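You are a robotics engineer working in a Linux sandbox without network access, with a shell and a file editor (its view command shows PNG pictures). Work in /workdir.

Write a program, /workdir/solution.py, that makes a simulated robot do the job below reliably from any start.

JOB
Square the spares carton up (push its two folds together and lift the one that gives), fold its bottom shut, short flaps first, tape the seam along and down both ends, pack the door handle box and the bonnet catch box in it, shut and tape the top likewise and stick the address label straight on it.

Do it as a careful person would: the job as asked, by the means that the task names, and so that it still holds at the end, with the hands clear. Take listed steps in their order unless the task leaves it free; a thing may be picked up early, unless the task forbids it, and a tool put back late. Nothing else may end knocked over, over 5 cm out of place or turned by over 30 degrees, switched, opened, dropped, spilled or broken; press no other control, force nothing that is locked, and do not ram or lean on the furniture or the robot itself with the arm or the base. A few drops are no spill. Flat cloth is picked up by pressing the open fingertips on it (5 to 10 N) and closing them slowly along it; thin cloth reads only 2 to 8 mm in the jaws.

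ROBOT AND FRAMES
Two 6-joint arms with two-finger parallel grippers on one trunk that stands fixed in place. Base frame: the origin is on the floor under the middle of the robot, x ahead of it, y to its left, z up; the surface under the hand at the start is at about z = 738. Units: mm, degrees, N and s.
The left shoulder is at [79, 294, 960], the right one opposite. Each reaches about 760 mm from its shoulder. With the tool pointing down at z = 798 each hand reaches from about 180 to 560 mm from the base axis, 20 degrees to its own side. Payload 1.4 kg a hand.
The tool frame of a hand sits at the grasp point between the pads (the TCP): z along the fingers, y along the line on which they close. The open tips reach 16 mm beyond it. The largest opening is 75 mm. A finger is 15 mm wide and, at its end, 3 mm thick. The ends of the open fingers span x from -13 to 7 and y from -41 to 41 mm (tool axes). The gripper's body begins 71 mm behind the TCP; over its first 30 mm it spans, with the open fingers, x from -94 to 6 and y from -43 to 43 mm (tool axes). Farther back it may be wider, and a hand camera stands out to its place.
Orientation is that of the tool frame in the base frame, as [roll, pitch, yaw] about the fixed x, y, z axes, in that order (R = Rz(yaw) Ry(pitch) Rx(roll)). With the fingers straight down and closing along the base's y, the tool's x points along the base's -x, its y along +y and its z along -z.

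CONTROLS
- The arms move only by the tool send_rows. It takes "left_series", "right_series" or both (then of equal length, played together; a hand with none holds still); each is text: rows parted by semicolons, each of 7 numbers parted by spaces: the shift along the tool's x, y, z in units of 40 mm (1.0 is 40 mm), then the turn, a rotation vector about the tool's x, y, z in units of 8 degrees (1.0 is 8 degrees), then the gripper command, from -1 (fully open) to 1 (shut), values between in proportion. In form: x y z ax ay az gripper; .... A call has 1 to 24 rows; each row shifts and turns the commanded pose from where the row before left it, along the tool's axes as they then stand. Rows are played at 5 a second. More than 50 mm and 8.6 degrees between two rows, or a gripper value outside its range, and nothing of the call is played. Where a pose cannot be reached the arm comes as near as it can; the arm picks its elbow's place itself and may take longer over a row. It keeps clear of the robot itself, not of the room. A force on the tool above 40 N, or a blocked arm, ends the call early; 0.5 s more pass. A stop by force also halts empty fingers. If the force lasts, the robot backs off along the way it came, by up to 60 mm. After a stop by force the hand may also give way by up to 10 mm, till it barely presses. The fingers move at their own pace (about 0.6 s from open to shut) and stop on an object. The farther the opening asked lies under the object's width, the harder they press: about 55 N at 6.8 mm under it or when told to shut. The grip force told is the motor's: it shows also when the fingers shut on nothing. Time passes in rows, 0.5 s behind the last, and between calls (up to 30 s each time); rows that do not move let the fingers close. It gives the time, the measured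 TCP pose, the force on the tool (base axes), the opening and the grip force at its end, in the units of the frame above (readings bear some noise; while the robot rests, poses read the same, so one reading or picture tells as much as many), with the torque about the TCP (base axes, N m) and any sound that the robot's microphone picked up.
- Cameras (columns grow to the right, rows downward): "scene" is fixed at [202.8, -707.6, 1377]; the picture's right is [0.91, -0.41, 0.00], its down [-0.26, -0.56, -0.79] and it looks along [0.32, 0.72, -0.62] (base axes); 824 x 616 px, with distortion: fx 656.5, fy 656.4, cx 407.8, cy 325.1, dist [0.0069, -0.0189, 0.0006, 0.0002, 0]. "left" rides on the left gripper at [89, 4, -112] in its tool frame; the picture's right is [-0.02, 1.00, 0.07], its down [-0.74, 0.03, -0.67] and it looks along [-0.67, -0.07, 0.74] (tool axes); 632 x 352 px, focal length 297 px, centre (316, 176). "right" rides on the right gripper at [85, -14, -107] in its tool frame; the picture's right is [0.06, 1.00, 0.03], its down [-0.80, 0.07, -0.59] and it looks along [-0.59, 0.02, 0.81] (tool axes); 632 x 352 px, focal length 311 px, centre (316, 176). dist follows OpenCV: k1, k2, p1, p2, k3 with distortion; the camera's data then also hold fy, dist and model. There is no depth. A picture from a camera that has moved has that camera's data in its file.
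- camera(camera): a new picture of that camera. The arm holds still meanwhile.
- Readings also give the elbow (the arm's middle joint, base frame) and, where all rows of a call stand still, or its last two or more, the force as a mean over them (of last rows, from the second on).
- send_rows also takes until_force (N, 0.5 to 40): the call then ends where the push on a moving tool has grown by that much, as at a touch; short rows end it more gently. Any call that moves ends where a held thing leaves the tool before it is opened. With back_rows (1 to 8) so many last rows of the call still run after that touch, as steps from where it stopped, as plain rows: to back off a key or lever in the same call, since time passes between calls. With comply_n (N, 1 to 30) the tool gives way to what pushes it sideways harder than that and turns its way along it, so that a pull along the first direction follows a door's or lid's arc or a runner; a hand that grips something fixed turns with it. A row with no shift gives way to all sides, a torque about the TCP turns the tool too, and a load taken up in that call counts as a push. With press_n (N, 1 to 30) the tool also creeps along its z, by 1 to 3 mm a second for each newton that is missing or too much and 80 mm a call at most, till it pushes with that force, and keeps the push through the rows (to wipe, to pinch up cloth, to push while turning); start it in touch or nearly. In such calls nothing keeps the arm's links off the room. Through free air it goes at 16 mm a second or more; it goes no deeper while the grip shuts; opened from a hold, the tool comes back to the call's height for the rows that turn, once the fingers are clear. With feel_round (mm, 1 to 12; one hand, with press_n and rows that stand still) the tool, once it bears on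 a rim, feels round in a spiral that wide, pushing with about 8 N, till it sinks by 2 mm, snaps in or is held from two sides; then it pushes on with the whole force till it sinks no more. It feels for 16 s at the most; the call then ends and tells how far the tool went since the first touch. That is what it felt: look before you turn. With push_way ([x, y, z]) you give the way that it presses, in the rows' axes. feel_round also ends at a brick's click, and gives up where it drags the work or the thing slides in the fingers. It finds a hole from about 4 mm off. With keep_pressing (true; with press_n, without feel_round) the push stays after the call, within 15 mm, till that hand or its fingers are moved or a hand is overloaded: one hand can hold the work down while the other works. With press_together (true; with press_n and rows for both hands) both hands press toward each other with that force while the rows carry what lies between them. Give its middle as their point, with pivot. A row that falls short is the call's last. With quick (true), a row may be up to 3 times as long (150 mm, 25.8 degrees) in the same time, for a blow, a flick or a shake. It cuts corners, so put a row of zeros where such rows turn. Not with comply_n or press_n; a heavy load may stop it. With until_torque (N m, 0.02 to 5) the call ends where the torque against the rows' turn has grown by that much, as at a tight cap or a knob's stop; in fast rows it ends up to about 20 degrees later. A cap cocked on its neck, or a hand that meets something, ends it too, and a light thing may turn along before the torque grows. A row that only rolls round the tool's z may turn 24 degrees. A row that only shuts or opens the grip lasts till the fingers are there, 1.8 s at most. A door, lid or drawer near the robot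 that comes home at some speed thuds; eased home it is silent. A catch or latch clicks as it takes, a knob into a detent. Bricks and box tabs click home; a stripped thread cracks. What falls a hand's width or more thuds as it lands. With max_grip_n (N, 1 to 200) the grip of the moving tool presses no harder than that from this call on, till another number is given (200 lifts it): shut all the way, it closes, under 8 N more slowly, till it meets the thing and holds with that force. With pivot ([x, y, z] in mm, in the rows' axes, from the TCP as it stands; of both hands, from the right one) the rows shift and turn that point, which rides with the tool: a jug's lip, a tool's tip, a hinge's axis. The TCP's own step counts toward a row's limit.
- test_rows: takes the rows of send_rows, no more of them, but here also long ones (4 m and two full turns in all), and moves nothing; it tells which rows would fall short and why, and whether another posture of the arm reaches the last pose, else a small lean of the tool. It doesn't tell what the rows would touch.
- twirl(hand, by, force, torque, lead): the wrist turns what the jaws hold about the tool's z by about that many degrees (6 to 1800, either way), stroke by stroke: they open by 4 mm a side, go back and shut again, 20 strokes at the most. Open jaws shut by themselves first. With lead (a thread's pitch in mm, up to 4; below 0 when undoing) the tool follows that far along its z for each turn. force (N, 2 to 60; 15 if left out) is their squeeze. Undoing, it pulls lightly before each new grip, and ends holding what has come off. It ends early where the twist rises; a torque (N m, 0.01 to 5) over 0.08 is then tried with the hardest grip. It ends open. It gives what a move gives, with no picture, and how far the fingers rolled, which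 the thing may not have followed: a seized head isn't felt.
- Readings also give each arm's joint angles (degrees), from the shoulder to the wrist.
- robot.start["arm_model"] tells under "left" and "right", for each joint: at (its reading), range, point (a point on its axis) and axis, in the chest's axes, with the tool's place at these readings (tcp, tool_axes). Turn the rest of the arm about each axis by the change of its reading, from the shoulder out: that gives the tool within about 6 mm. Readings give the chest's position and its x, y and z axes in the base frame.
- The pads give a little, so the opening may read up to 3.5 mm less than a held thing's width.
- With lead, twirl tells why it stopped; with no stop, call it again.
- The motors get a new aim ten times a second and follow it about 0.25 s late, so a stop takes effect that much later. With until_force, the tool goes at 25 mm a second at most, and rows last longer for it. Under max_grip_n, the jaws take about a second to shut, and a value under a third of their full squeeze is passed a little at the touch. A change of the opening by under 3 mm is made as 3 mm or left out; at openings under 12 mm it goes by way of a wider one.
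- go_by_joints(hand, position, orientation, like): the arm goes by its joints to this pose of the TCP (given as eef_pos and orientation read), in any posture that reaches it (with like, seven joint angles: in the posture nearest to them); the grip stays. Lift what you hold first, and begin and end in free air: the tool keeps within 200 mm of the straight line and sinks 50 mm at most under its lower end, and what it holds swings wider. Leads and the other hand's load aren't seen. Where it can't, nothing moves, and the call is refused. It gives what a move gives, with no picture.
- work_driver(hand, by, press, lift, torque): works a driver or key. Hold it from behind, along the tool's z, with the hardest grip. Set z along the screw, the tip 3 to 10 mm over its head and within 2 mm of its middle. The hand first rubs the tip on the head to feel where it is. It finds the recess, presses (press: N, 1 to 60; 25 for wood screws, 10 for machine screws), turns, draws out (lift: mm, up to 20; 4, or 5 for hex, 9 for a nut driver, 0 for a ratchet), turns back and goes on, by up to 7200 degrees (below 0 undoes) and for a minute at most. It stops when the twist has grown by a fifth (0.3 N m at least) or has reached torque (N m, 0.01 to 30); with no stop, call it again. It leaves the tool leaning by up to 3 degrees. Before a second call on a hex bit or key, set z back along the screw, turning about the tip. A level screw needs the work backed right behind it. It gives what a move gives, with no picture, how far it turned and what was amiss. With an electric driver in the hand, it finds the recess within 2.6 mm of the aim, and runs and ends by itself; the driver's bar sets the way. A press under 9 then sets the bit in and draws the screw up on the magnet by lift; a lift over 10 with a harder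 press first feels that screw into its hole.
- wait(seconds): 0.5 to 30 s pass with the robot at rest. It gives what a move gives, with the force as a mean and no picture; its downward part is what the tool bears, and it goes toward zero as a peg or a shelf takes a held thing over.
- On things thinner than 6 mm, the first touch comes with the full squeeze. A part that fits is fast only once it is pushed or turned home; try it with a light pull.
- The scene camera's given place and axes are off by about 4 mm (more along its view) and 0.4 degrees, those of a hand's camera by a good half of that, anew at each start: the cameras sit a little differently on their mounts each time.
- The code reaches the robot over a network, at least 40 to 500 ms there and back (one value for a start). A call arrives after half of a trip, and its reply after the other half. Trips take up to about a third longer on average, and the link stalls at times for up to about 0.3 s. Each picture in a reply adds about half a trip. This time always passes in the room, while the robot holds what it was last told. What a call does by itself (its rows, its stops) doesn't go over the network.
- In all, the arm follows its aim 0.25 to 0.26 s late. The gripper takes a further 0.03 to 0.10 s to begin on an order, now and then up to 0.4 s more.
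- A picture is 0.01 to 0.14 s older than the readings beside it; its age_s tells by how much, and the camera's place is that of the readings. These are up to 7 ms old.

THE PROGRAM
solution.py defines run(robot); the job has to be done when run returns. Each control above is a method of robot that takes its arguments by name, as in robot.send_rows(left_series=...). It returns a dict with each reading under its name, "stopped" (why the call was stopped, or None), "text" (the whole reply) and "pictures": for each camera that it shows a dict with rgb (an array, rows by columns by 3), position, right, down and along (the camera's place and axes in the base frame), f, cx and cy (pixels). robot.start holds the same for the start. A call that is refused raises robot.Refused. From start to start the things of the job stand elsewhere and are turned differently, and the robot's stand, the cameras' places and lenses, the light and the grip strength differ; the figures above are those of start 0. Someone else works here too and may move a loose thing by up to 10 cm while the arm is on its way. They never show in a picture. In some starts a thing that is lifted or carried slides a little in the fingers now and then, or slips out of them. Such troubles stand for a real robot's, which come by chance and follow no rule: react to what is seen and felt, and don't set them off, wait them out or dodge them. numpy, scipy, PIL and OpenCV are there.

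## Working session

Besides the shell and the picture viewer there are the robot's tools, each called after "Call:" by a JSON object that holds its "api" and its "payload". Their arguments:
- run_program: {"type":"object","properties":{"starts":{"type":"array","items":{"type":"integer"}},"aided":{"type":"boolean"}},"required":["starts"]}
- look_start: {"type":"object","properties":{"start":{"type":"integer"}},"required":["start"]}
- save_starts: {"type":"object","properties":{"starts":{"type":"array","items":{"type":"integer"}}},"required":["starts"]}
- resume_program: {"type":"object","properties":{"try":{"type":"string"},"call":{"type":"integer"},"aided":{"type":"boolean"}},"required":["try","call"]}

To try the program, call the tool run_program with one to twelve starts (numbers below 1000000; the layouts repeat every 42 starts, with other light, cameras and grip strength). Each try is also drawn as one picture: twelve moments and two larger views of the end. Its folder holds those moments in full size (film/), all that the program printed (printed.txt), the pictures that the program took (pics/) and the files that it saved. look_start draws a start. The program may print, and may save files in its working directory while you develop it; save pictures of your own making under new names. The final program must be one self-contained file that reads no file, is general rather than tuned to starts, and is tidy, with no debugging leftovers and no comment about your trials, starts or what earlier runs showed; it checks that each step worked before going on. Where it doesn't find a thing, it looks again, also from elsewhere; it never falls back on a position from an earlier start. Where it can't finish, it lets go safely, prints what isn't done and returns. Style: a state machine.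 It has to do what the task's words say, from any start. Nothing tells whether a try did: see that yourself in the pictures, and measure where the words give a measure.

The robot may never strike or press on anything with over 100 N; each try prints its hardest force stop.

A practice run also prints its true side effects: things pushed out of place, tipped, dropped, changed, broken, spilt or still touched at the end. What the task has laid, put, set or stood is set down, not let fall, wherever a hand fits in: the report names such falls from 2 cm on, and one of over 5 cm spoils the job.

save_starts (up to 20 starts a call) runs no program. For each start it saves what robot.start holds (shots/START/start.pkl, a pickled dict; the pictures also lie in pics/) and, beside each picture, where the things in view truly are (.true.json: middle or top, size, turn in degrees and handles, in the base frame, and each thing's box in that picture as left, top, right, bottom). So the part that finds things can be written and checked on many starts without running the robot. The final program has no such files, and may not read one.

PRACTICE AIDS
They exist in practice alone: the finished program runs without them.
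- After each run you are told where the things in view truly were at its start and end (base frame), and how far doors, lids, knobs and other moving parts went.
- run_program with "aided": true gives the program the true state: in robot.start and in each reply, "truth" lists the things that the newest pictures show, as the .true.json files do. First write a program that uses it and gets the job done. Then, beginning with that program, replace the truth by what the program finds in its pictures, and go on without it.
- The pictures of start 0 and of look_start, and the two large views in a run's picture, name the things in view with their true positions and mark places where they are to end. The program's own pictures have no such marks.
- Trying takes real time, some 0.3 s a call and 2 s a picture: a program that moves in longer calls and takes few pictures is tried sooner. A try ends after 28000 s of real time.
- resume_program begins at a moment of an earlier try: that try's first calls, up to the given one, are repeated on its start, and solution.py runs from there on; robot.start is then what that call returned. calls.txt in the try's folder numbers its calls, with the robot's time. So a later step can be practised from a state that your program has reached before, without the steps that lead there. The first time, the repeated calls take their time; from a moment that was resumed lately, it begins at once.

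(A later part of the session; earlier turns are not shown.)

```bash
cd /workdir && ls && wc -l src/*.py
```

```text
b.sh
c.sh
exp
mk.py
o.sh
p.sh
pics
runs
s.py
shots
solution.py
src
start0
tools
v
z.sh
    90 src/dev0.py
   170 src/dev1.py
   273 src/eyes.py
    52 src/hooks.py
    59 src/hooks2.py
   806 src/job.py
   217 src/kin.py
   144 src/kin0.py
   181 src/kin_old.py
   322 src/rig.py
   476 src/things.py
   235 src/ways.py
  3025 total
```

```bash
cd /workdir && cat src/job.py
```

```text
# ---------------------------------------------------------------- looking and handling

HOME = {"left": vec(-50, -5, 95, 80, 0, 0), "right": vec(36, -18, 108, 80, 0, 0)}
REST = {"left": vec(-35, -38, 108, 85, 0, 0), "right": vec(-5, -38, 108, 85, 0, 0)}
FOLDED = vec(0, -55, 112, 85, 0, 0)
UNSEEN_ROOM = [block(np.eye(4), (0, -1500, 0), (1500, 1500, 855)),
               block(level(158, 321, 0, -38), (0, 0, 0), (1500, 900, 2500)),
               block(np.eye(4), (520, -1500, 0), (1500, 1500, 1040)),
               block(np.eye(4), (290, -1500, 0), (1500, -400, 1040))]
SURVEY = {"left": [(330, 170), (560, 100), (420, -130)],
          "right": [(300, 250), (560, 100), (420, -130), (450, -560), (190, -520)]}
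# Where the carton stands (x, y, yaw) for each piece of work, so that both arms reach well.
STANDS = {"short": (378, -70, -72), "long": (390, -70, -39), "tape": (412, -100, -41),
          "turn": (400, -85, -55), "pack": (385, -35, -50)}


def spread_out(postures, count):
    """Picks postures that differ most, in the order of a short round trip."""
    scaled = postures / postures.std(0)
    distance = np.linalg.norm(scaled[:, None] - scaled, axis=-1)
    picked = [0]
    while len(picked) < count:
        picked.append(distance[picked].min(0).argmax())
    trip = [picked.pop()]
    while picked:
        trip.append(min(picked, key=lambda i: np.linalg.norm(postures[i] - postures[trip[-1]])))
        picked.remove(trip[-1])
    return postures[trip]


def patch(low, high):
    """Points that cover a rectangle just above the bench."""
    return np.mgrid[low[0]:high[0]:9j, low[1]:high[1]:7j, 20:21].reshape(3, -1).T


def room_for(points, frames, blocks):
    """For each frame, how far the points, given in that frame, stay from the blocks."""
    return gaps_to_blocks((apply(frames, points), 0), blocks).min(-1)


def effort(start, goals):
    """A measure, in mm, of the way from a pose on the bench to each of some others."""
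    turn = np.degrees(np.arccos(np.clip(goals[..., :3, 0] @ start[:3, 0], -1, 1)))
    return np.linalg.norm(goals[..., :3, 3] - start[:3, 3], axis=-1) + 2 * turn


def from_above(frames, grips):
    """For each frame and grip, the poses over the grip and at it."""
    at = frames[..., None, :, :] @ grips
    return np.stack([pose(65 * Z) @ at, at], -3)


class Worker:
    """Knows where the things are, and handles them."""

    def __init__(self, robot):
        self.rig = Rig(robot)
        self.eyes, self.arms = Eyes(self.rig), self.rig.arms
        self.carton, self.gun, self.feeder = Carton(), Gun(), Feeder()
        self.boxes = [SmallBox("door handle box", "red", 128.0, (.346, .276)),
                      SmallBox("bonnet catch box", "blue", 84.0, (.611, .447))]
        self.bench = self.leaflet = None
        self.packed = []

    def things(self, *but):
        """The things that stand on the bench."""
        away = [*but, *self.packed, *[arm.thing for arm in self.arms.values()]]
        return [thing for thing in (self.carton, self.gun, self.feeder, self.leaflet, *self.boxes)
                if thing not in away]

    def blocks(self, *but):
        return [part for thing in self.things(*but) for part in thing.blocks()]

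    def room(self, *but):
        return self.bench.blocks() + self.blocks(*but) if self.leaflet else UNSEEN_ROOM

    def rest(self, hand):
        self.rig.travel(hand, link_frames(hand, REST[hand])[-1], self.room())

    def travel(self, hand, goal):
        try:
            self.rig.travel(hand, goal, self.room())
        except NoRoom:
            if self.arms[other_hand(hand)].busy:
                raise
            self.rest(other_hand(hand))
            self.rig.travel(hand, goal, self.room())

    def plan(self, hand, make, options, but=(), **demands):
        """The best of a hand's ways; the things named in but may be touched."""
        return make(*self.rig.choose(hand, make, options, self.room(*but), **demands))

    def best_room(self, hand, make, options, blocks, opening=0):
        """The most room that any of a hand's ways has."""
        ways = np.array([poses_of(make(*option)) for option in itertools.product(*options)])
        return self.rig.rate(hand, ways, blocks, opening).max()

    def plan_both(self, make, options, cost, right_options=None):
        """The best ways of both hands at the carton."""
        ways, other = {}, None
        for hand, options in zip(HANDS, (options, right_options or options)):
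            ways[hand] = self.plan(hand, partial(make, hand), options, [self.carton],
                                   cost=partial(cost, hand), other=other)
            other = arm_balls(hand, joints_for(hand, poses_of(ways[hand]))[0], 0)
        return ways

    def begin(self, ways, **openings):
        self.rig.jaws(**dict.fromkeys(ways, 0) | openings)
        for hand, way in ways.items():
            self.travel(hand, way[0])
        for hand, way in ways.items():
            if apart(self.arms[hand].aim, poses_of(way)[0])[0] > 1:
                self.rig.travel(hand, way[0], self.room())

    def along(self, ways, first, last, step=8):
        self.rig.follow(step, 5, **{hand: way[first:last] for hand, way in ways.items()})

    def look_over(self, thing, hands, attempt=0):
        views = []
        for hand in hands:
            toward = unit((BASE[hand] - thing.middle) * (1, 1, 0))
            place = (thing.middle + Z * (330 + 25 * attempt)
                     + rot(Z, 55 * attempt * (-1) ** attempt) @ toward * thing.stand_off)
            try:
                views += self.eyes.look_at(hand, thing.middle, place, self.room(),
                                           thing.frame[:3, 0] * (thing is self.gun))
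            except NoRoom:
                continue
        return views + (self.eyes.look("scene") if thing is self.carton or attempt else [])

    def find_in(self, views, thing, reach=170):
        alike = [other for other in self.things(thing)
                 if other is self.gun or other is self.feeder and not isinstance(thing, Carton)]
        return thing.follow([view.without(alike) for view in views], self.bench, reach,
                            self.bench.beyond() + [part for other in alike for part in other.blocks()])

    def locate(self, thing, hands=HANDS):
        """Looks where a thing is now; if it is not seen, it looks again from elsewhere."""
        for attempt, reach in enumerate((170, 250, 500, 700)):
            views = self.look_over(thing, hands, attempt)
            if views and self.find_in(views, thing, reach):
                return views
        raise Trouble(f"the {thing.name} was not found")

    def locate_either_way(self):
        """Looks for the carton when it is not known whether it lies or stands."""
        views = self.look_over(self.carton, HANDS)
        guesses = [copy.copy(self.carton), copy.copy(self.carton)]
        guesses[1].lying = not self.carton.lying or self.carton.skew < 20
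        found = [guess for guess in guesses if self.find_in(views, guess, 250)]
        if not found:
            return self.locate(self.carton)
        vars(self.carton).update(vars(max(found, key=lambda guess: guess.support(views)[0])))
        return views

    def pick(self, hand, thing, grip, views):
        """Takes a thing that the views have just shown, after a last look from above it."""
        rig, seen_at = self.rig, thing.frame
        rig.jaws(**{hand: min(thing.girth + 26, 75)})
        self.travel(hand, shifted(seen_at @ grip, 65 * Z))
        rig.settle(hand)
        last = self.eyes.look(hand)
        if not self.find_in(last, thing) or effort(seen_at, thing.frame) > 25:
            raise Trouble(f"the {thing.name} is no longer where it was")
        self.find_in(views + last, thing)
        rig.go(10, **{hand: thing.frame @ grip})
        rig.settle(hand)
        for _ in range(2):
            rig.jaws(thing.squeeze, **{hand: 0})
        self.arms[hand].take(thing, grip)
        if self.arms[hand].holds:
            rig.go(8, **{hand: shifted(thing.frame @ grip, thing.lift * Z)})
        if not self.arms[hand].holds:
            raise Trouble(f"the {thing.name} is not in the jaws as it should be")

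    def put_down(self, hand, goal):
        rig, arm = self.rig, self.arms[hand]
        thing, at = arm.thing, goal @ arm.grip
        if arm.aim[2, 3] > at[2, 3] + 30:
            self.travel(hand, shifted(at, 60 * Z))
        rig.go(10, **{hand: shifted(at, 15 * Z)})
        rig.settle(hand)
        rig.go(5, **{hand: (at, -Z * thing.weight)})
        thing.put(goal)
        arm.take(None)
        arm.push = NO_PUSH
        rig.jaws(**{hand: min(thing.girth + 20, 75)})
        rig.go(12, **{hand: shifted(at, 65 * Z)})

    def grip_room(self, hand, thing, frames, grips, *but):
        """The room that each grip has on the thing in each frame."""
        return self.rig.rate(hand, from_above(frames, grips), self.room(thing, *but),
                             min(thing.girth + 26, 75))

    def carry(self, thing, hands, grips, goals, views):
        """Carries a thing to the first of the goals that a hand can take it to, if there is one."""
        for hand in hands:
            here = self.grip_room(hand, thing, thing.frame, grips)
            usable = here > min(6, max(here.max() - 1, -1))
            for goal in goals if usable.any() else ():
                room = np.minimum(self.grip_room(hand, thing, goal, grips[usable]), 10)
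                if room.max() > 2:
                    self.pick(hand, thing, grips[usable][room.argmax()], views)
                    self.put_down(hand, goal)
                    return True
        return False

    def draw_nearer(self, box, grips):
        """Draws a box by a fingertip on its top to where it can be gripped."""
        outline = patch(-box.size / 2, box.size / 2)
        span = range(-240, 241, 20)
        goals = self.bench.places(box.x + vec(*span), box.y + vec(*span), [box.yaw])
        goals = goals[room_for(outline, goals, self.bench.beyond()) > 10]
        gripped = np.max([self.grip_room(hand, box, goals, grips).max(1) for hand in HANDS], 0) > 14
        for goal in sorted(goals[gripped], key=partial(effort, box.frame)):
            gaps = room_for(outline, np.linspace(box.frame, goal, 12), self.blocks(box))
            ends = [apply(frame, Z * (box.size[2] + 2)) for frame in (box.frame, goal)]
            for hand in HANDS if gaps.min() >= min(8, gaps[0] - 2) else ():
                try:
                    ways = {hand: self.plan(hand, partial(dragging_way, hand, ends, 3), DRAGGING, [box],
                                            cost=lambda pitch, roll: pitch / 4 + abs(roll) / 9)}
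                except NoRoom:
                    continue
                self.begin(ways)
                return self.along(ways, 1, None)
        raise Trouble(f"the {box.name} is out of reach")

    def park(self, box, zones):
        """Puts a box outside some zones, where the left hand can take it up for packing."""
        outline = patch(-box.size / 2, box.size / 2)
        with_fingers = patch(-box.size / 2 - 20 * Y, box.size / 2 + 20 * Y)
        grips = box_grips(box, (0, 15, 30, 45))
        for _ in range(4):
            views = self.locate(box, [min(HANDS, key=lambda h: np.linalg.norm(BASE[h] - box.middle))])
            goals = self.bench.places(range(200, 620, 20), range(-100, 420, 20), range(0, 360, 20))
            goals = goals[room_for(outline, goals, zones + self.bench.beyond()) > 8]
            goals = goals[room_for(with_fingers, goals, self.blocks(box)) > 8]
            handy = self.grip_room("left", box, goals, box_grips(box), self.carton).max(1) > 9
            order = np.argsort(effort(box.frame, goals) - 1000 * handy)
            if self.carry(box, HANDS, grips, goals[order][:300], views):
                return
            self.draw_nearer(box, grips)
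        raise Trouble(f"the {box.name} could not be moved")

    def stand_for(self, work):
        """Where the carton is to stand for some work, and the ground that this work takes."""
        x, y, yaw = STANDS[work]
        ground = ((-118, -170), (118, 135)) if work == "turn" else ((-122, -92), (122, 92))
        frames = self.bench.places(range(x - 20, x + 70, 5), range(y - 130, y + 40, 10), [yaw])
        inside = np.minimum(apply(inv(self.bench.frame), frames[:, :3, 3])[:, 0], 92)
        clear = np.minimum(room_for(patch(*ground), frames, self.blocks(self.carton, *self.boxes)), 5)
        off = np.linalg.norm((frames[:, :2, 3] - (x, y)) * (1, 0.5), axis=1)
        frame = frames[np.argmax(3 * (inside + clear) - off)]
        return frame, block(frame, (*ground[0], 0), (*ground[1], 100))

    def slide(self, goal):
        """Slides the standing carton between the fingertips, and looks where it has got to."""
        for _ in range(3):
            if effort(self.carton.frame, goal) < 20:
                return
            ways = self.plan_both(partial(sliding_way, self.carton, goal), CLAMPING,
                                  lambda hand, side, tilt, lean: abs(abs(lean) - 25) / 3)
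            self.begin(ways)
            self.along(ways, 1, 4)
            self.rig.steer({hand: way[3] for hand, way in ways.items()}, goal[:3, 0])
            self.carton.put(goal)
            self.along(ways, 4, None)
            self.locate(self.carton)
        if effort(self.carton.frame, goal) > 35:
            raise Trouble("the carton does not slide where it should")

    def crease(self, sides, force, seconds, opening=0):
        """Folds two opposite flaps in, one after the other."""
        def make(hand, *option):
            hinge = self.carton.hinge(sides[HANDS.index(hand)])
            return [station for folder in HANDS
                    for station in creasing_way(hinge, force, hand != folder, *option)]

        ways = self.plan_both(make, CREASING, lambda hand, side, tilt, lean, roll: 0.6 * abs(lean),
                              CREASING_OPEN if opening else None)
        half = len(ways["left"]) // 2
        self.begin(ways, right=opening)
        for side, first in zip(sides, (0, half)):
            self.along(ways, first, first + CREASED, 6)
            self.rig.wait(seconds)
            setattr(self.carton, side, 50.0)
            self.along(ways, first + CREASED, first + half, 12)

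    def shift_gun(self, goals, views):
        """Turns the gun, just off the bench, to the nearest of some poses."""
        gun, outline = self.gun, patch((-154, -63), (154, 62))
        others = self.blocks(gun)
        least = min(10, room_for(outline, gun.frame, others) - 5)
        goals = [goal for goal in sorted(goals, key=partial(effort, gun.frame))[:200] if all(
            room_for(outline, blend(gun.frame, goal, t), others) > least for t in np.linspace(0, .9, 8))]
        grips = np.array([gun_grip(*grip) for grip in ((-1, 24), (1, 15), (1, 30), (-1, 5), (1, 0), (1, 42))])
        if not self.carry(gun, ["right"], grips, goals, views):
            raise Trouble("there is no room to turn the tape gun")
< truncated lines 301-476 >
...  raise Trouble("the fold did not give")
        self.along(ways, 9, OVERFOLDED)
        self.rig.wait(10)
        self.along(ways, OVERFOLDED, None, 10)
        carton.open_to(85.0)
        self.locate(carton)
        if carton.skew < 72:
            raise Trouble("the carton did not stay square")
        self.done.add("square the carton")
        return "stand_up"

    def stand_up(self):
        """Stands the lying carton up, with the end that faces the robot uppermost."""
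        carton, rig, goal = self.carton, self.rig, self.stand_for("short")[0]
        ways = {"left": self.plan("left", partial(standing_way, carton, goal), STANDING, [carton],
                                  cost=lambda side, lean: abs(lean + 35) / 3, opening=40)}
        self.rest("right")
        self.begin(ways, left=60)
        self.along(ways, 1, 2, 12)
        self.arms["left"].opening = 20
        self.along(ways, 2, 3)
        rig.jaws(left=0)
        if not 1 < self.arms["left"].width < 9:
            raise Trouble("the flap is not in the jaws")
        self.along(ways, 3, -1, 12)
        carton.lying = False
        carton.put(goal)
        rig.jaws(left=45)
        self.along(ways, -1, None, 12)
        self.locate_either_way()
        if carton.lying:
            raise Trouble("the carton does not stand")
        return "pack" if carton.lower else "fold_short"

    def fold_short(self):
        """Folds the short flaps in, so far that they stay down."""
        carton = self.carton
        self.slide(self.stand_for("short")[0])
        if min(carton.left, carton.right) < 25:
            carton.skew = 90.0
            self.crease(("left", "right"), 5.5, 1, 70)
            self.locate(carton)
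            if min(carton.left, carton.right) < 25:
                raise Trouble("a short flap did not fold")
        ways = self.plan_both(lambda hand, *option: overfolding_way(carton.hinge(hand), *option),
                              (EITHER, (16, 21, 26)), lambda hand, side, tilt: tilt)
        self.begin(ways)
        self.along(ways, 1, 7)
        self.rig.wait(14)
        self.along(ways, 7, None, 10)
        carton.left = carton.right = 85.0
        self.locate(carton)
        if min(carton.left, carton.right) < 66:
            raise Trouble("the short flaps do not stay down")
        return "fold_long"

    def fold_long(self):
        """Folds the long flaps in over the short ones."""
        carton, rig = self.carton, self.rig
        self.slide(self.stand_for("long")[0])
        if carton.back < 28:
            hinge = carton.hinge("back")
            ways = {"left": self.plan("left", partial(tucking_way, hinge), [(-60, -52, -68)], [carton]),
                    "right": self.plan("right", partial(pinning_way, hinge), [(18, 24)], [carton])}
            self.begin(ways, left=40, right=75)
            self.along(ways, 1, 2, 12)
            rig.jaws(left=0)
            rig.go(8, right=ways["right"][2])
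            rig.follow(8, 4, left=ways["left"][2:5])
            rig.wait(10)
            rig.go(left=ways["left"][5])
            rig.jaws(left=40)
            rig.go(12, left=ways["left"][6], right=ways["right"][0])
            carton.back = 35.0
            self.locate(carton)
        self.crease(("back", "front"), 7.5, 10)
        self.locate(carton)
        if min(carton.back, carton.front) < 42:
            raise Trouble("the long flaps do not stay down")
        self.done.add(f"fold the {self.end}")
        return "take_gun"

    def take_gun(self):
        """Places the carton for taping and takes the gun up, which may have to be turned first."""
        gun, grips = self.gun, TAPING_GRIP[None]
        self.slide(self.stand_for("tape")[0])
        views = self.locate(gun, ["right"])
        if self.grip_room("right", gun, gun.frame, grips) > 4:
            self.pick("right", gun, TAPING_GRIP, views)
            return "tape"
        goals = self.bench.places(range(240, 520, 20), range(-700, -340, 20), range(-30, 100, 5))
        zones = [block(self.stand_for(work)[0], (-200, -170, 0), (200, 135, 100)) for work in STANDS]
        goals = goals[room_for(patch((-100, -63), (154, 62)), goals, zones + self.bench.beyond()) > 0]
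        self.shift_gun(goals[self.grip_room("right", gun, goals, grips)[:, 0] > 12], views)
        return "take_gun"

    def sight_roller(self):
        """Looks how the gun now sits in the jaws."""
        arm = self.arms["right"]
        held, arm.held = HeldGun(arm.place, arm.grip), ()
        seen = held.sight(*self.eyes.look("left"))
        arm.take(self.gun, held.grip if seen else arm.grip)
        if not seen or abs(held.slid) > 25 or abs(held.swung) > 9:
            raise Trouble("the tape gun has shifted in the jaws")

    def tape(self):
        """Holds the flaps shut and tapes up the far end, along the seam and down the near end."""
        carton, rig, gun_hand = self.carton, self.rig, self.arms["right"]

        def stations(path):
            return taping_way(carton.top, gun_hand.grip, path)

        self.locate(carton, ["left"])
        shut = {"left": self.plan("left", partial(shutting_way, carton.top), [(40, 34, 28)], [carton],
                                  opening=70)}
        self.begin(shut, left=70)
        rig.go(12, right=shifted(gun_hand.aim, 40 * Z))
        self.travel("right", stations(TAPE_APPROACH)[0])
        rig.settle("right")
        self.sight_roller()
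        self.along(shut, 1, 5)
        if self.arms["left"].lag[2] < -20:
            raise Trouble("the flaps do not shut")
        ajar, carton.back, carton.front = carton.back, 90.0, 90.0
        rig.track("right", stations(TAPE_APPROACH[1:]))
        rig.sounds = ""
        rig.track("right", stations(TAPE_UP))
        if "rip" not in rig.sounds:
            carton.back = carton.front = ajar
            raise Trouble("the tape did not take")
        self.along(shut, 5, None, 12)
        self.rest("left")
        rig.track("right", stations(TAPE_ALONG))
        press = {"left": self.plan("left", partial(pressing_way, carton.top, (15, 15), 15), PRESSING,
                                   [carton], cost=lambda bearing, tilt, roll: tilt / 3, ample=30,
                                   other=gun_hand.sweeps(stations(TAPE_DOWN[::4] + TAPE_CUT)))}
        self.begin(press)
        self.along(press, 1, None)
        rig.track("right", stations(TAPE_DOWN + TAPE_CUT))
        rig.follow(10, 4, right=stations(TAPE_LEAVE))
        rig.follow(12, left=press["left"][::-1])
        self.rest("left")
        self.put_down("right", self.gun.frame)
        return "check_tape"

    def check_tape(self):
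        """Looks at the seam and at both ends; where tape is missing, it is taped again."""
        carton = self.carton
        self.rig.jaws(left=0, right=0)
        views = self.locate(carton)
        for aside, (hand, end) in itertools.product((0, -110, 110), OUTWARD.items()):
            if np.isnan(carton.tape_contrast(views)[1 + end]).any():
                target, place = apply(carton.top, [(80 * end, 0, -20), (270 * end, aside, 170)])
                with suppress(NoRoom):
                    views += self.eyes.look_at(hand, target, place, self.room())
        bare = max(np.count_nonzero(contrast < 0.07) for contrast in carton.tape_contrast(views))
        if bare < 2:
            self.done.add(f"tape the {self.end}")
        elif self.visits["check_tape", len(self.packed)] < 3 or min(carton.back, carton.front) < 78:
            raise Trouble("the tape does not cover the seam")
        return "make_way" if self.packed else "turn"

    def turn(self):
        """Turns the carton over on to its taped bottom."""
        carton = self.carton
        self.slide(self.stand_for("turn")[0])
        ways = self.plan_both(partial(turning_way, carton), CLAMPING,
                              lambda hand, side, tilt, lean: abs(abs(lean) - 30) / 2)
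        self.begin(ways)
        self.along(ways, 1, 8)
        self.along(ways, 8, None)
        carton.put(carton.frame @ pose(30 * Y))
        carton.lower = 90
        carton.right = carton.back = carton.left = carton.front = 0.0
        self.locate_either_way()
        return "stand_up" if carton.lying else "pack"

    def pack(self):
        """Puts the next box into the carton."""
        carton, rig, box = self.carton, self.rig, self.boxes[len(self.packed)]
        stand, ground = self.stand_for("pack")
        self.slide(stand)
        self.rest("right")
        views, grips = self.locate(box, ["left"]), box_grips(box)
        if carton.contains(box):
            return "check_pack"
        room = np.minimum(self.grip_room("left", box, box.frame, grips), 7)
        if room.max() < 2:
            self.park(box, [ground])
            return "pack"
        way = self.plan("left", partial(packing_way, carton, box, EITHER[len(self.packed)]), PACKING,
                        [carton], cost=lambda end, pitch, lean: (pitch + abs(lean)) / 3, opening=box.girth)
        self.pick("left", box, grips[room.argmax()], views)
        self.travel("left", way[0])
        rig.settle("left")
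        rig.follow(10, 5, left=way[1:])
        box.put(way[-1] @ inv(self.arms["left"].grip))
        self.arms["left"].take(None)
        rig.jaws(left=self.arms["left"].width + 10)
        rig.follow(12, 5, left=way[::-1])
        return "check_pack"

    def check_pack(self):
        """Looks whether the box lies in the carton."""
        carton, box = self.carton, self.boxes[len(self.packed)]
        carton.sure = 0.45
        if not self.find_in(self.locate(carton)[:-1], box) or not carton.contains(box):
            raise Trouble(f"the {box.name} is not seen in the carton")
        self.packed.append(box)
        self.done.add(f"pack the {box.name}")
        return "pack" if len(self.packed) < len(self.boxes) else "fold_short"

    def label_way(self, top, side, pitch, slant):
        return peeling_way(self.feeder, label_grip(side, pitch, slant)) + labelling_way(top, side, slant)

    def make_way(self):
        """Slides the carton to where it lets the left hand come at the label nearly level."""
        def merit(frame):
            carton = copy.copy(self.carton)
            carton.put(frame)
            rooms = [self.best_room(hand, partial(sliding_way, self.carton, frame, hand), CLAMPING, room)
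                     for hand in HANDS]
            rooms.append(self.best_room("left", partial(self.label_way, carton.top),
                                        (EITHER, (14, 22), PEELING[2]), room + carton.blocks()))
            return 50 * min(*rooms, 7) - effort(self.carton.frame, frame)

        self.locate(self.feeder, ["left"])
        self.feeder.loaded = False
        room = self.room(self.carton)
        frames = self.bench.places((380, 410, 440), range(-230, -100, 40), (-75, -58, -41))
        clear = room_for(patch((-120, -90), (120, 90)), frames, self.blocks(self.carton) + self.bench.beyond())
        self.slide(max([self.carton.frame, *frames[clear > 0]], key=merit))
        return "label"

    def label(self):
        """Peels the label off the feeder, lays it along the seam and presses it on."""
        carton, rig, feeder, arm = self.carton, self.rig, self.feeder, self.arms["left"]
        rig.jaws(left=0)
        self.rest("right")
        self.locate(feeder, ["left"])
        empty = arm.width
        way = self.plan("left", partial(self.label_way, carton.top), PEELING, ample=7,
                        cost=lambda side, pitch, slant: pitch + abs(slant) / 3)
        self.begin({"left": way}, left=32)
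        rig.go(8, left=way[1])
        rig.settle("left")
        rig.follow(4, left=way[2:4])
        rig.jaws(left=0)
        rig.follow(6, left=way[4:8])
        if arm.width < empty + 0.1:
            raise Trouble("the label is not in the jaws")
        arm.held = [(0, 0, 60, 45), (0, 0, 100, 45)]
        self.travel("left", way[8])
        arm.held = ()
        rig.settle("left")
        rig.follow(5, left=way[9:11])
        for along in (40, 0, -45):
            dab = {"right": self.plan("right", partial(pressing_way, carton.top, (along, 35), 8),
                                      PRESSING, [carton], other=arm.balls(), ample=20)}
            self.begin(dab)
            self.along(dab, 1, None)
            if along > 0:
                rig.jaws(left=10)
                rig.go(5, left=way[11])
                self.rest("left")
            rig.follow(12, right=dab["right"][::-1])
        return "check_label"

    def check_label(self):
        """Looks whether the label lies straight on its flap."""
        label = Label()
        self.rest("right")
        views = self.locate(self.carton)
        label.put(self.carton.top @ pose(36 * Y))
        aim = label.frame
        label.fit(views)
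        if label.likeness(views) < 0.4 or apart(aim, label.frame)[0] > 35:
            raise Trouble("the label is not on the carton")
        if apart(aim, label.frame)[1] < 10:
            self.done.add("stick the label on straight")
        return "clear"

    def clear(self):
        """Puts the gun back as it was found and takes the hands away."""
        views = self.locate(self.gun, ["right"])
        if np.any(np.array(apart(self.gun.frame, self.gun_place)) > (25, 12)):
            self.shift_gun([self.gun_place], views)
            return "clear"
        self.done.add("put the tape gun back")
        for hand in HANDS:
            self.rest(hand)
        return None

    def recover(self):
        """Gets clear after a trouble, and finds from the carton's state where to go on."""
        self.back_off()
        if not self.leaflet:
            return "survey"
        self.locate_either_way()
        if self.carton.lying:
            return "lay_out" if self.carton.skew < 20 else "square" if self.carton.skew < 72 else "stand_up"
        if self.failed in ("stand_up", "turn") and self.carton.lower:
            return "pack"
        return GO_BACK.get(self.failed, self.failed)

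    def give_up(self):
        for move in (self.back_off, *[partial(self.rest, hand) for hand in HANDS]):
            with suppress(Trouble, self.rig.robot.Refused):
                move()

    def run(self):
        state = "come_home"
        while state:
            self.visits[state, len(self.packed)] += 1
            if self.visits[state, len(self.packed)] > (12 if state == "recover" else 7):
                state = "give_up"
            try:
                state = self.step(state)
            except (Trouble, self.rig.robot.Refused) as trouble:
                print(f"{state}: {trouble}")
                self.failed = self.failed if state == "recover" else state
                state = "recover"
        undone = [step for step in STEPS if step not in self.done]
        print("Not done: " + "; ".join(undone) if undone else "The carton is packed, taped and labelled.")

    def step(self, state):
        return getattr(self, state)()


def run(robot):
    Job(robot).run()
```

```bash
cd /workdir && sed -n 298,480p src/job.py
```

```text
        grips = np.array([gun_grip(*grip) for grip in ((-1, 24), (1, 15), (1, 30), (-1, 5), (1, 0), (1, 42))])
        if not self.carry(gun, ["right"], grips, goals, views):
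            raise Trouble("there is no room to turn the tape gun")

    def back_off(self):
        """Eases all pushes, draws the hands clear and sets down what they still hold."""
        rig = self.rig
        for hand, arm in self.arms.items():
            if arm.thing and not arm.holds:
                below = arm.place @ inv(arm.grip)
                arm.thing.put(self.bench.at(*below[:2, 3], heading(below[:3, 0])))
                arm.take(None)
            with suppress(Trouble):
                rig.swing(hand, [arm.read_joints + arm.offsets])
                if not arm.thing and arm.width > arm.opening + 1:
                    rig.jaws(**{hand: min(arm.width + 15, 75)})
            ways = np.array([[shifted(arm.aim, 70 * unit(up * Z - back * arm.aim[:3, 2]))]
                             for up, back in ((0, 1), (1, 1), (1, 0))])
            room = rig.rate(hand, ways, self.room(), arm.width, arm.held,
                            self.arms[other_hand(hand)].balls())
            with suppress(Trouble):
                rig.go(10, **{hand: ways[room.argmax(), 0]})
            rig.realign(hand)
        for hand, arm in self.arms.items():
            if arm.thing:
                self.put_down(hand, arm.thing.frame)


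def box_grips(box, pitches=(6, 0, 12)):
    return np.array([box_grip(box, side, pitch) for pitch in pitches for side in EITHER])


# ---------------------------------------------------------------- the job

STEPS = ("square the carton", "fold the bottom", "tape the bottom", "pack the door handle box",
         "pack the bonnet catch box", "fold the top", "tape the top", "stick the label on straight",
         "put the tape gun back")
GO_BACK = {"stand_up": "fold_short", "tape": "take_gun", "check_tape": "take_gun", "check_pack": "pack",
           "label": "make_way", "check_label": "make_way"}


class Job(Worker):
    """The state machine: each state does a step, checks it, and names the next state."""

    def __init__(self, robot):
        super().__init__(robot)
        self.views, self.features, self.gun_place = [], [], None
        self.visits, self.done, self.failed = Counter(), set(), None

    @property
    def end(self):
        return "top" if self.packed else "bottom"

    def come_home(self):
        for hand, arm in self.arms.items():
            drawn_in = FOLDED if hand == "left" and arm.joints[0] > 0 else HOME[hand]
            arm.opening = 0
            self.rig.swing(hand, [np.r_[yaw, drawn_in[1:]] for yaw in (arm.joints[0], HOME[hand][0])]
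                           + [HOME[hand]])
        return "survey"

    def look_around(self):
        """Takes pictures of the bench from many postures of each arm."""
        def keep(views):
            self.views += views
            self.features += [features_of(view) for view in views]

        rig, eyes, random = self.rig, self.eyes, self.eyes.random
        keep(eyes.look(*CAMERAS))
        for hand in HANDS[::-1]:
            marked = [vec(500, -200, 820)]
            for view, (rays, _) in zip(self.views, self.features):
                rays = rays @ view.place[:3, :3].T
                marked += list(view.place[:3, 3] + rays * (820 - view.place[2, 3]) / rays[:, 2:])
            middle = np.median([p for p in marked if 250 < p[0] < 950 and -750 < p[1] < 300], 0)
            middle = 0.7 * middle + 0.3 * vec(400, -80, 740)
            places = random.uniform((50, -500, 980), (500, 300, 1280), (15000, 3))
            places = places[np.abs(np.linalg.norm(places - middle, axis=1) - 510) < 210]
            targets = middle + random.uniform(-70, 70, places.shape)
            for q in spread_out(eyes.viewpoints(hand, targets, places, UNSEEN_ROOM)[0], 18):
                rig.travel(hand, link_frames(hand, q)[-1], UNSEEN_ROOM)
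                keep(eyes.look(hand))
            for x, y in SURVEY[hand]:
                target = vec(x, y, 760)
                place = target + 370 * Z + 150 * unit(BASE[hand] - target) * (x > 200)
                keep(eyes.look_at(hand, target, place, UNSEEN_ROOM))
            rig.travel(hand, link_frames(hand, HOME[hand])[-1], UNSEEN_ROOM)

    def survey(self):
        """Calibrates the arms and finds the bench and all that is on it."""
        def find(thing, views, **steps):
            thing.search(views, 700, taken)
            if self.bench:
                thing.put(self.bench.at(thing.x, thing.y, thing.yaw))
            thing.refine(thing.clearest(views, 16), x=7, y=7, yaw=4, **steps)
            if thing.likeness(thing.clearest(views, 3)) < thing.sure:
                raise Trouble(f"the {thing.name} was not found")

        self.look_around()
        spots = self.eyes.calibrate(self.views, self.features)
        views, taken, self.bench = self.views[-47:], [], None
        find(self.carton, views, z=6)
        self.bench = Bench(views, self.carton.z)
        taken += self.bench.beyond()
        for thing in (self.gun, self.feeder):
            find(thing, views, z=6)
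            taken += thing.blocks()
        self.bench.level_with([self.carton, self.gun, self.feeder])
        views = [view.without([self.gun, self.feeder]) for view in views]
        for box in self.boxes:
            find(box, views, length=8)
        self.leaflet, self.gun_place = Leaflet(spots, self.bench), self.gun.frame
        self.views, self.features = [], []
        return "lay_out"

    def squares_at(self, frame, margin):
        """Whether the flat carton can be squared and stood up from a pose."""
        carton, room = copy.copy(self.carton), self.room(self.carton, *self.boxes)
        carton.put(frame)
        tube = copy.copy(carton)
        tube.open_to(85)
        steps = [(hand, partial(squaring_way, carton, hand), SQUARING) for hand in HANDS]
        steps.append(("left", partial(standing_way, tube, self.stand_for("short")[0]), STANDING))
        return room_for(patch((-205, -60), (205, 60)), frame, self.bench.beyond()) > 10 and all(
            self.best_room(*step, room, 20) > margin for step in steps)

    def lay_out(self):
        """Clears the boxes off the work place and draws the flat carton to where both hands reach."""
        carton, outline = self.carton, patch((-182, -127), (182, 127))
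        fixed = self.blocks(carton, *self.boxes)
        goals = self.bench.places(range(380, 500, 20), range(-330, -80, 30), range(-110, -79, 10))
        goals = [(carton.frame, 9)] + [(goal, 18) for goal in
                                       sorted(goals, key=partial(effort, carton.frame))]
        for (goal, margin), bow in itertools.product(goals, (0, 40, 80)):
            path = np.array([shifted(blend(carton.frame, goal, t),
                                     -bow * min(1, 5 * t, 5 - 5 * t) * self.bench.frame[:3, 0])
                             for t in np.linspace(0, 1, 16)])
            gaps = room_for(outline, path, fixed)
            if gaps.min() >= min(10, gaps[0] - 3) and self.squares_at(goal, margin):
                break
        else:
            raise Trouble("there is no room to square the carton")
        zones = [block(frame, (-182, -127, 0), (182, 127, 100)) for frame in path[1:] if margin > 9]
        zones += [block(goal, (-240, -30, 0), (240, 30, 100))]
        zones += [self.stand_for(work)[1] for work in STANDS]
        for box in sorted(self.boxes, key=lambda box: box.x):
            if room_for(patch(-box.size / 2, box.size / 2), box.frame, zones) < 0:
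                self.park(box, zones)
        seen_at = carton.frame
        self.locate(carton)
        if effort(seen_at, carton.frame) > 20:
            return "lay_out"
        if margin == 9:
            return "square"
        path = [frame for frame in path if apart(frame, path[0])[1] < 55]
        spread = rot(Z, -heading(path[len(path) // 2][:3, 0])) @ Y * 95
        ways = self.plan_both(
            lambda hand, *option: dragging_way(
                hand, [apply(frame, 13 * Z - OUTWARD[hand] * spread) for frame in path], 4, *option),
            DRAGGING, lambda hand, pitch, roll: pitch / 4 + abs(roll) / 9)
        self.begin(ways)
        self.along(ways, 1, None)
        carton.put(path[-1])
        self.locate(carton)
        return "lay_out"

    def square(self):
        """Pushes the folds together, lifts the one that gives and folds it well past square."""
        carton = self.carton
        ways = self.plan_both(
            partial(squaring_way, carton), SQUARING, lambda hand, side, tilt, twist:
            abs(tilt - (48 if hand == "left" else 39)) + abs(twist + 15 * OUTWARD[hand]) / 5)
        self.begin(ways, right=10)
        self.along(ways, 1, 3)
        self.along(ways, 3, 5, 4)
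        self.along(ways, 5, 9)
        if self.arms["right"].place[2, 3] < carton.z + 55:
            self.along(ways, 1, 2)
            raise Trouble("the fold did not give")
        self.along(ways, 9, OVERFOLDED)
        self.rig.wait(10)
        self.along(ways, OVERFOLDED, None, 10)
        carton.open_to(85.0)
```

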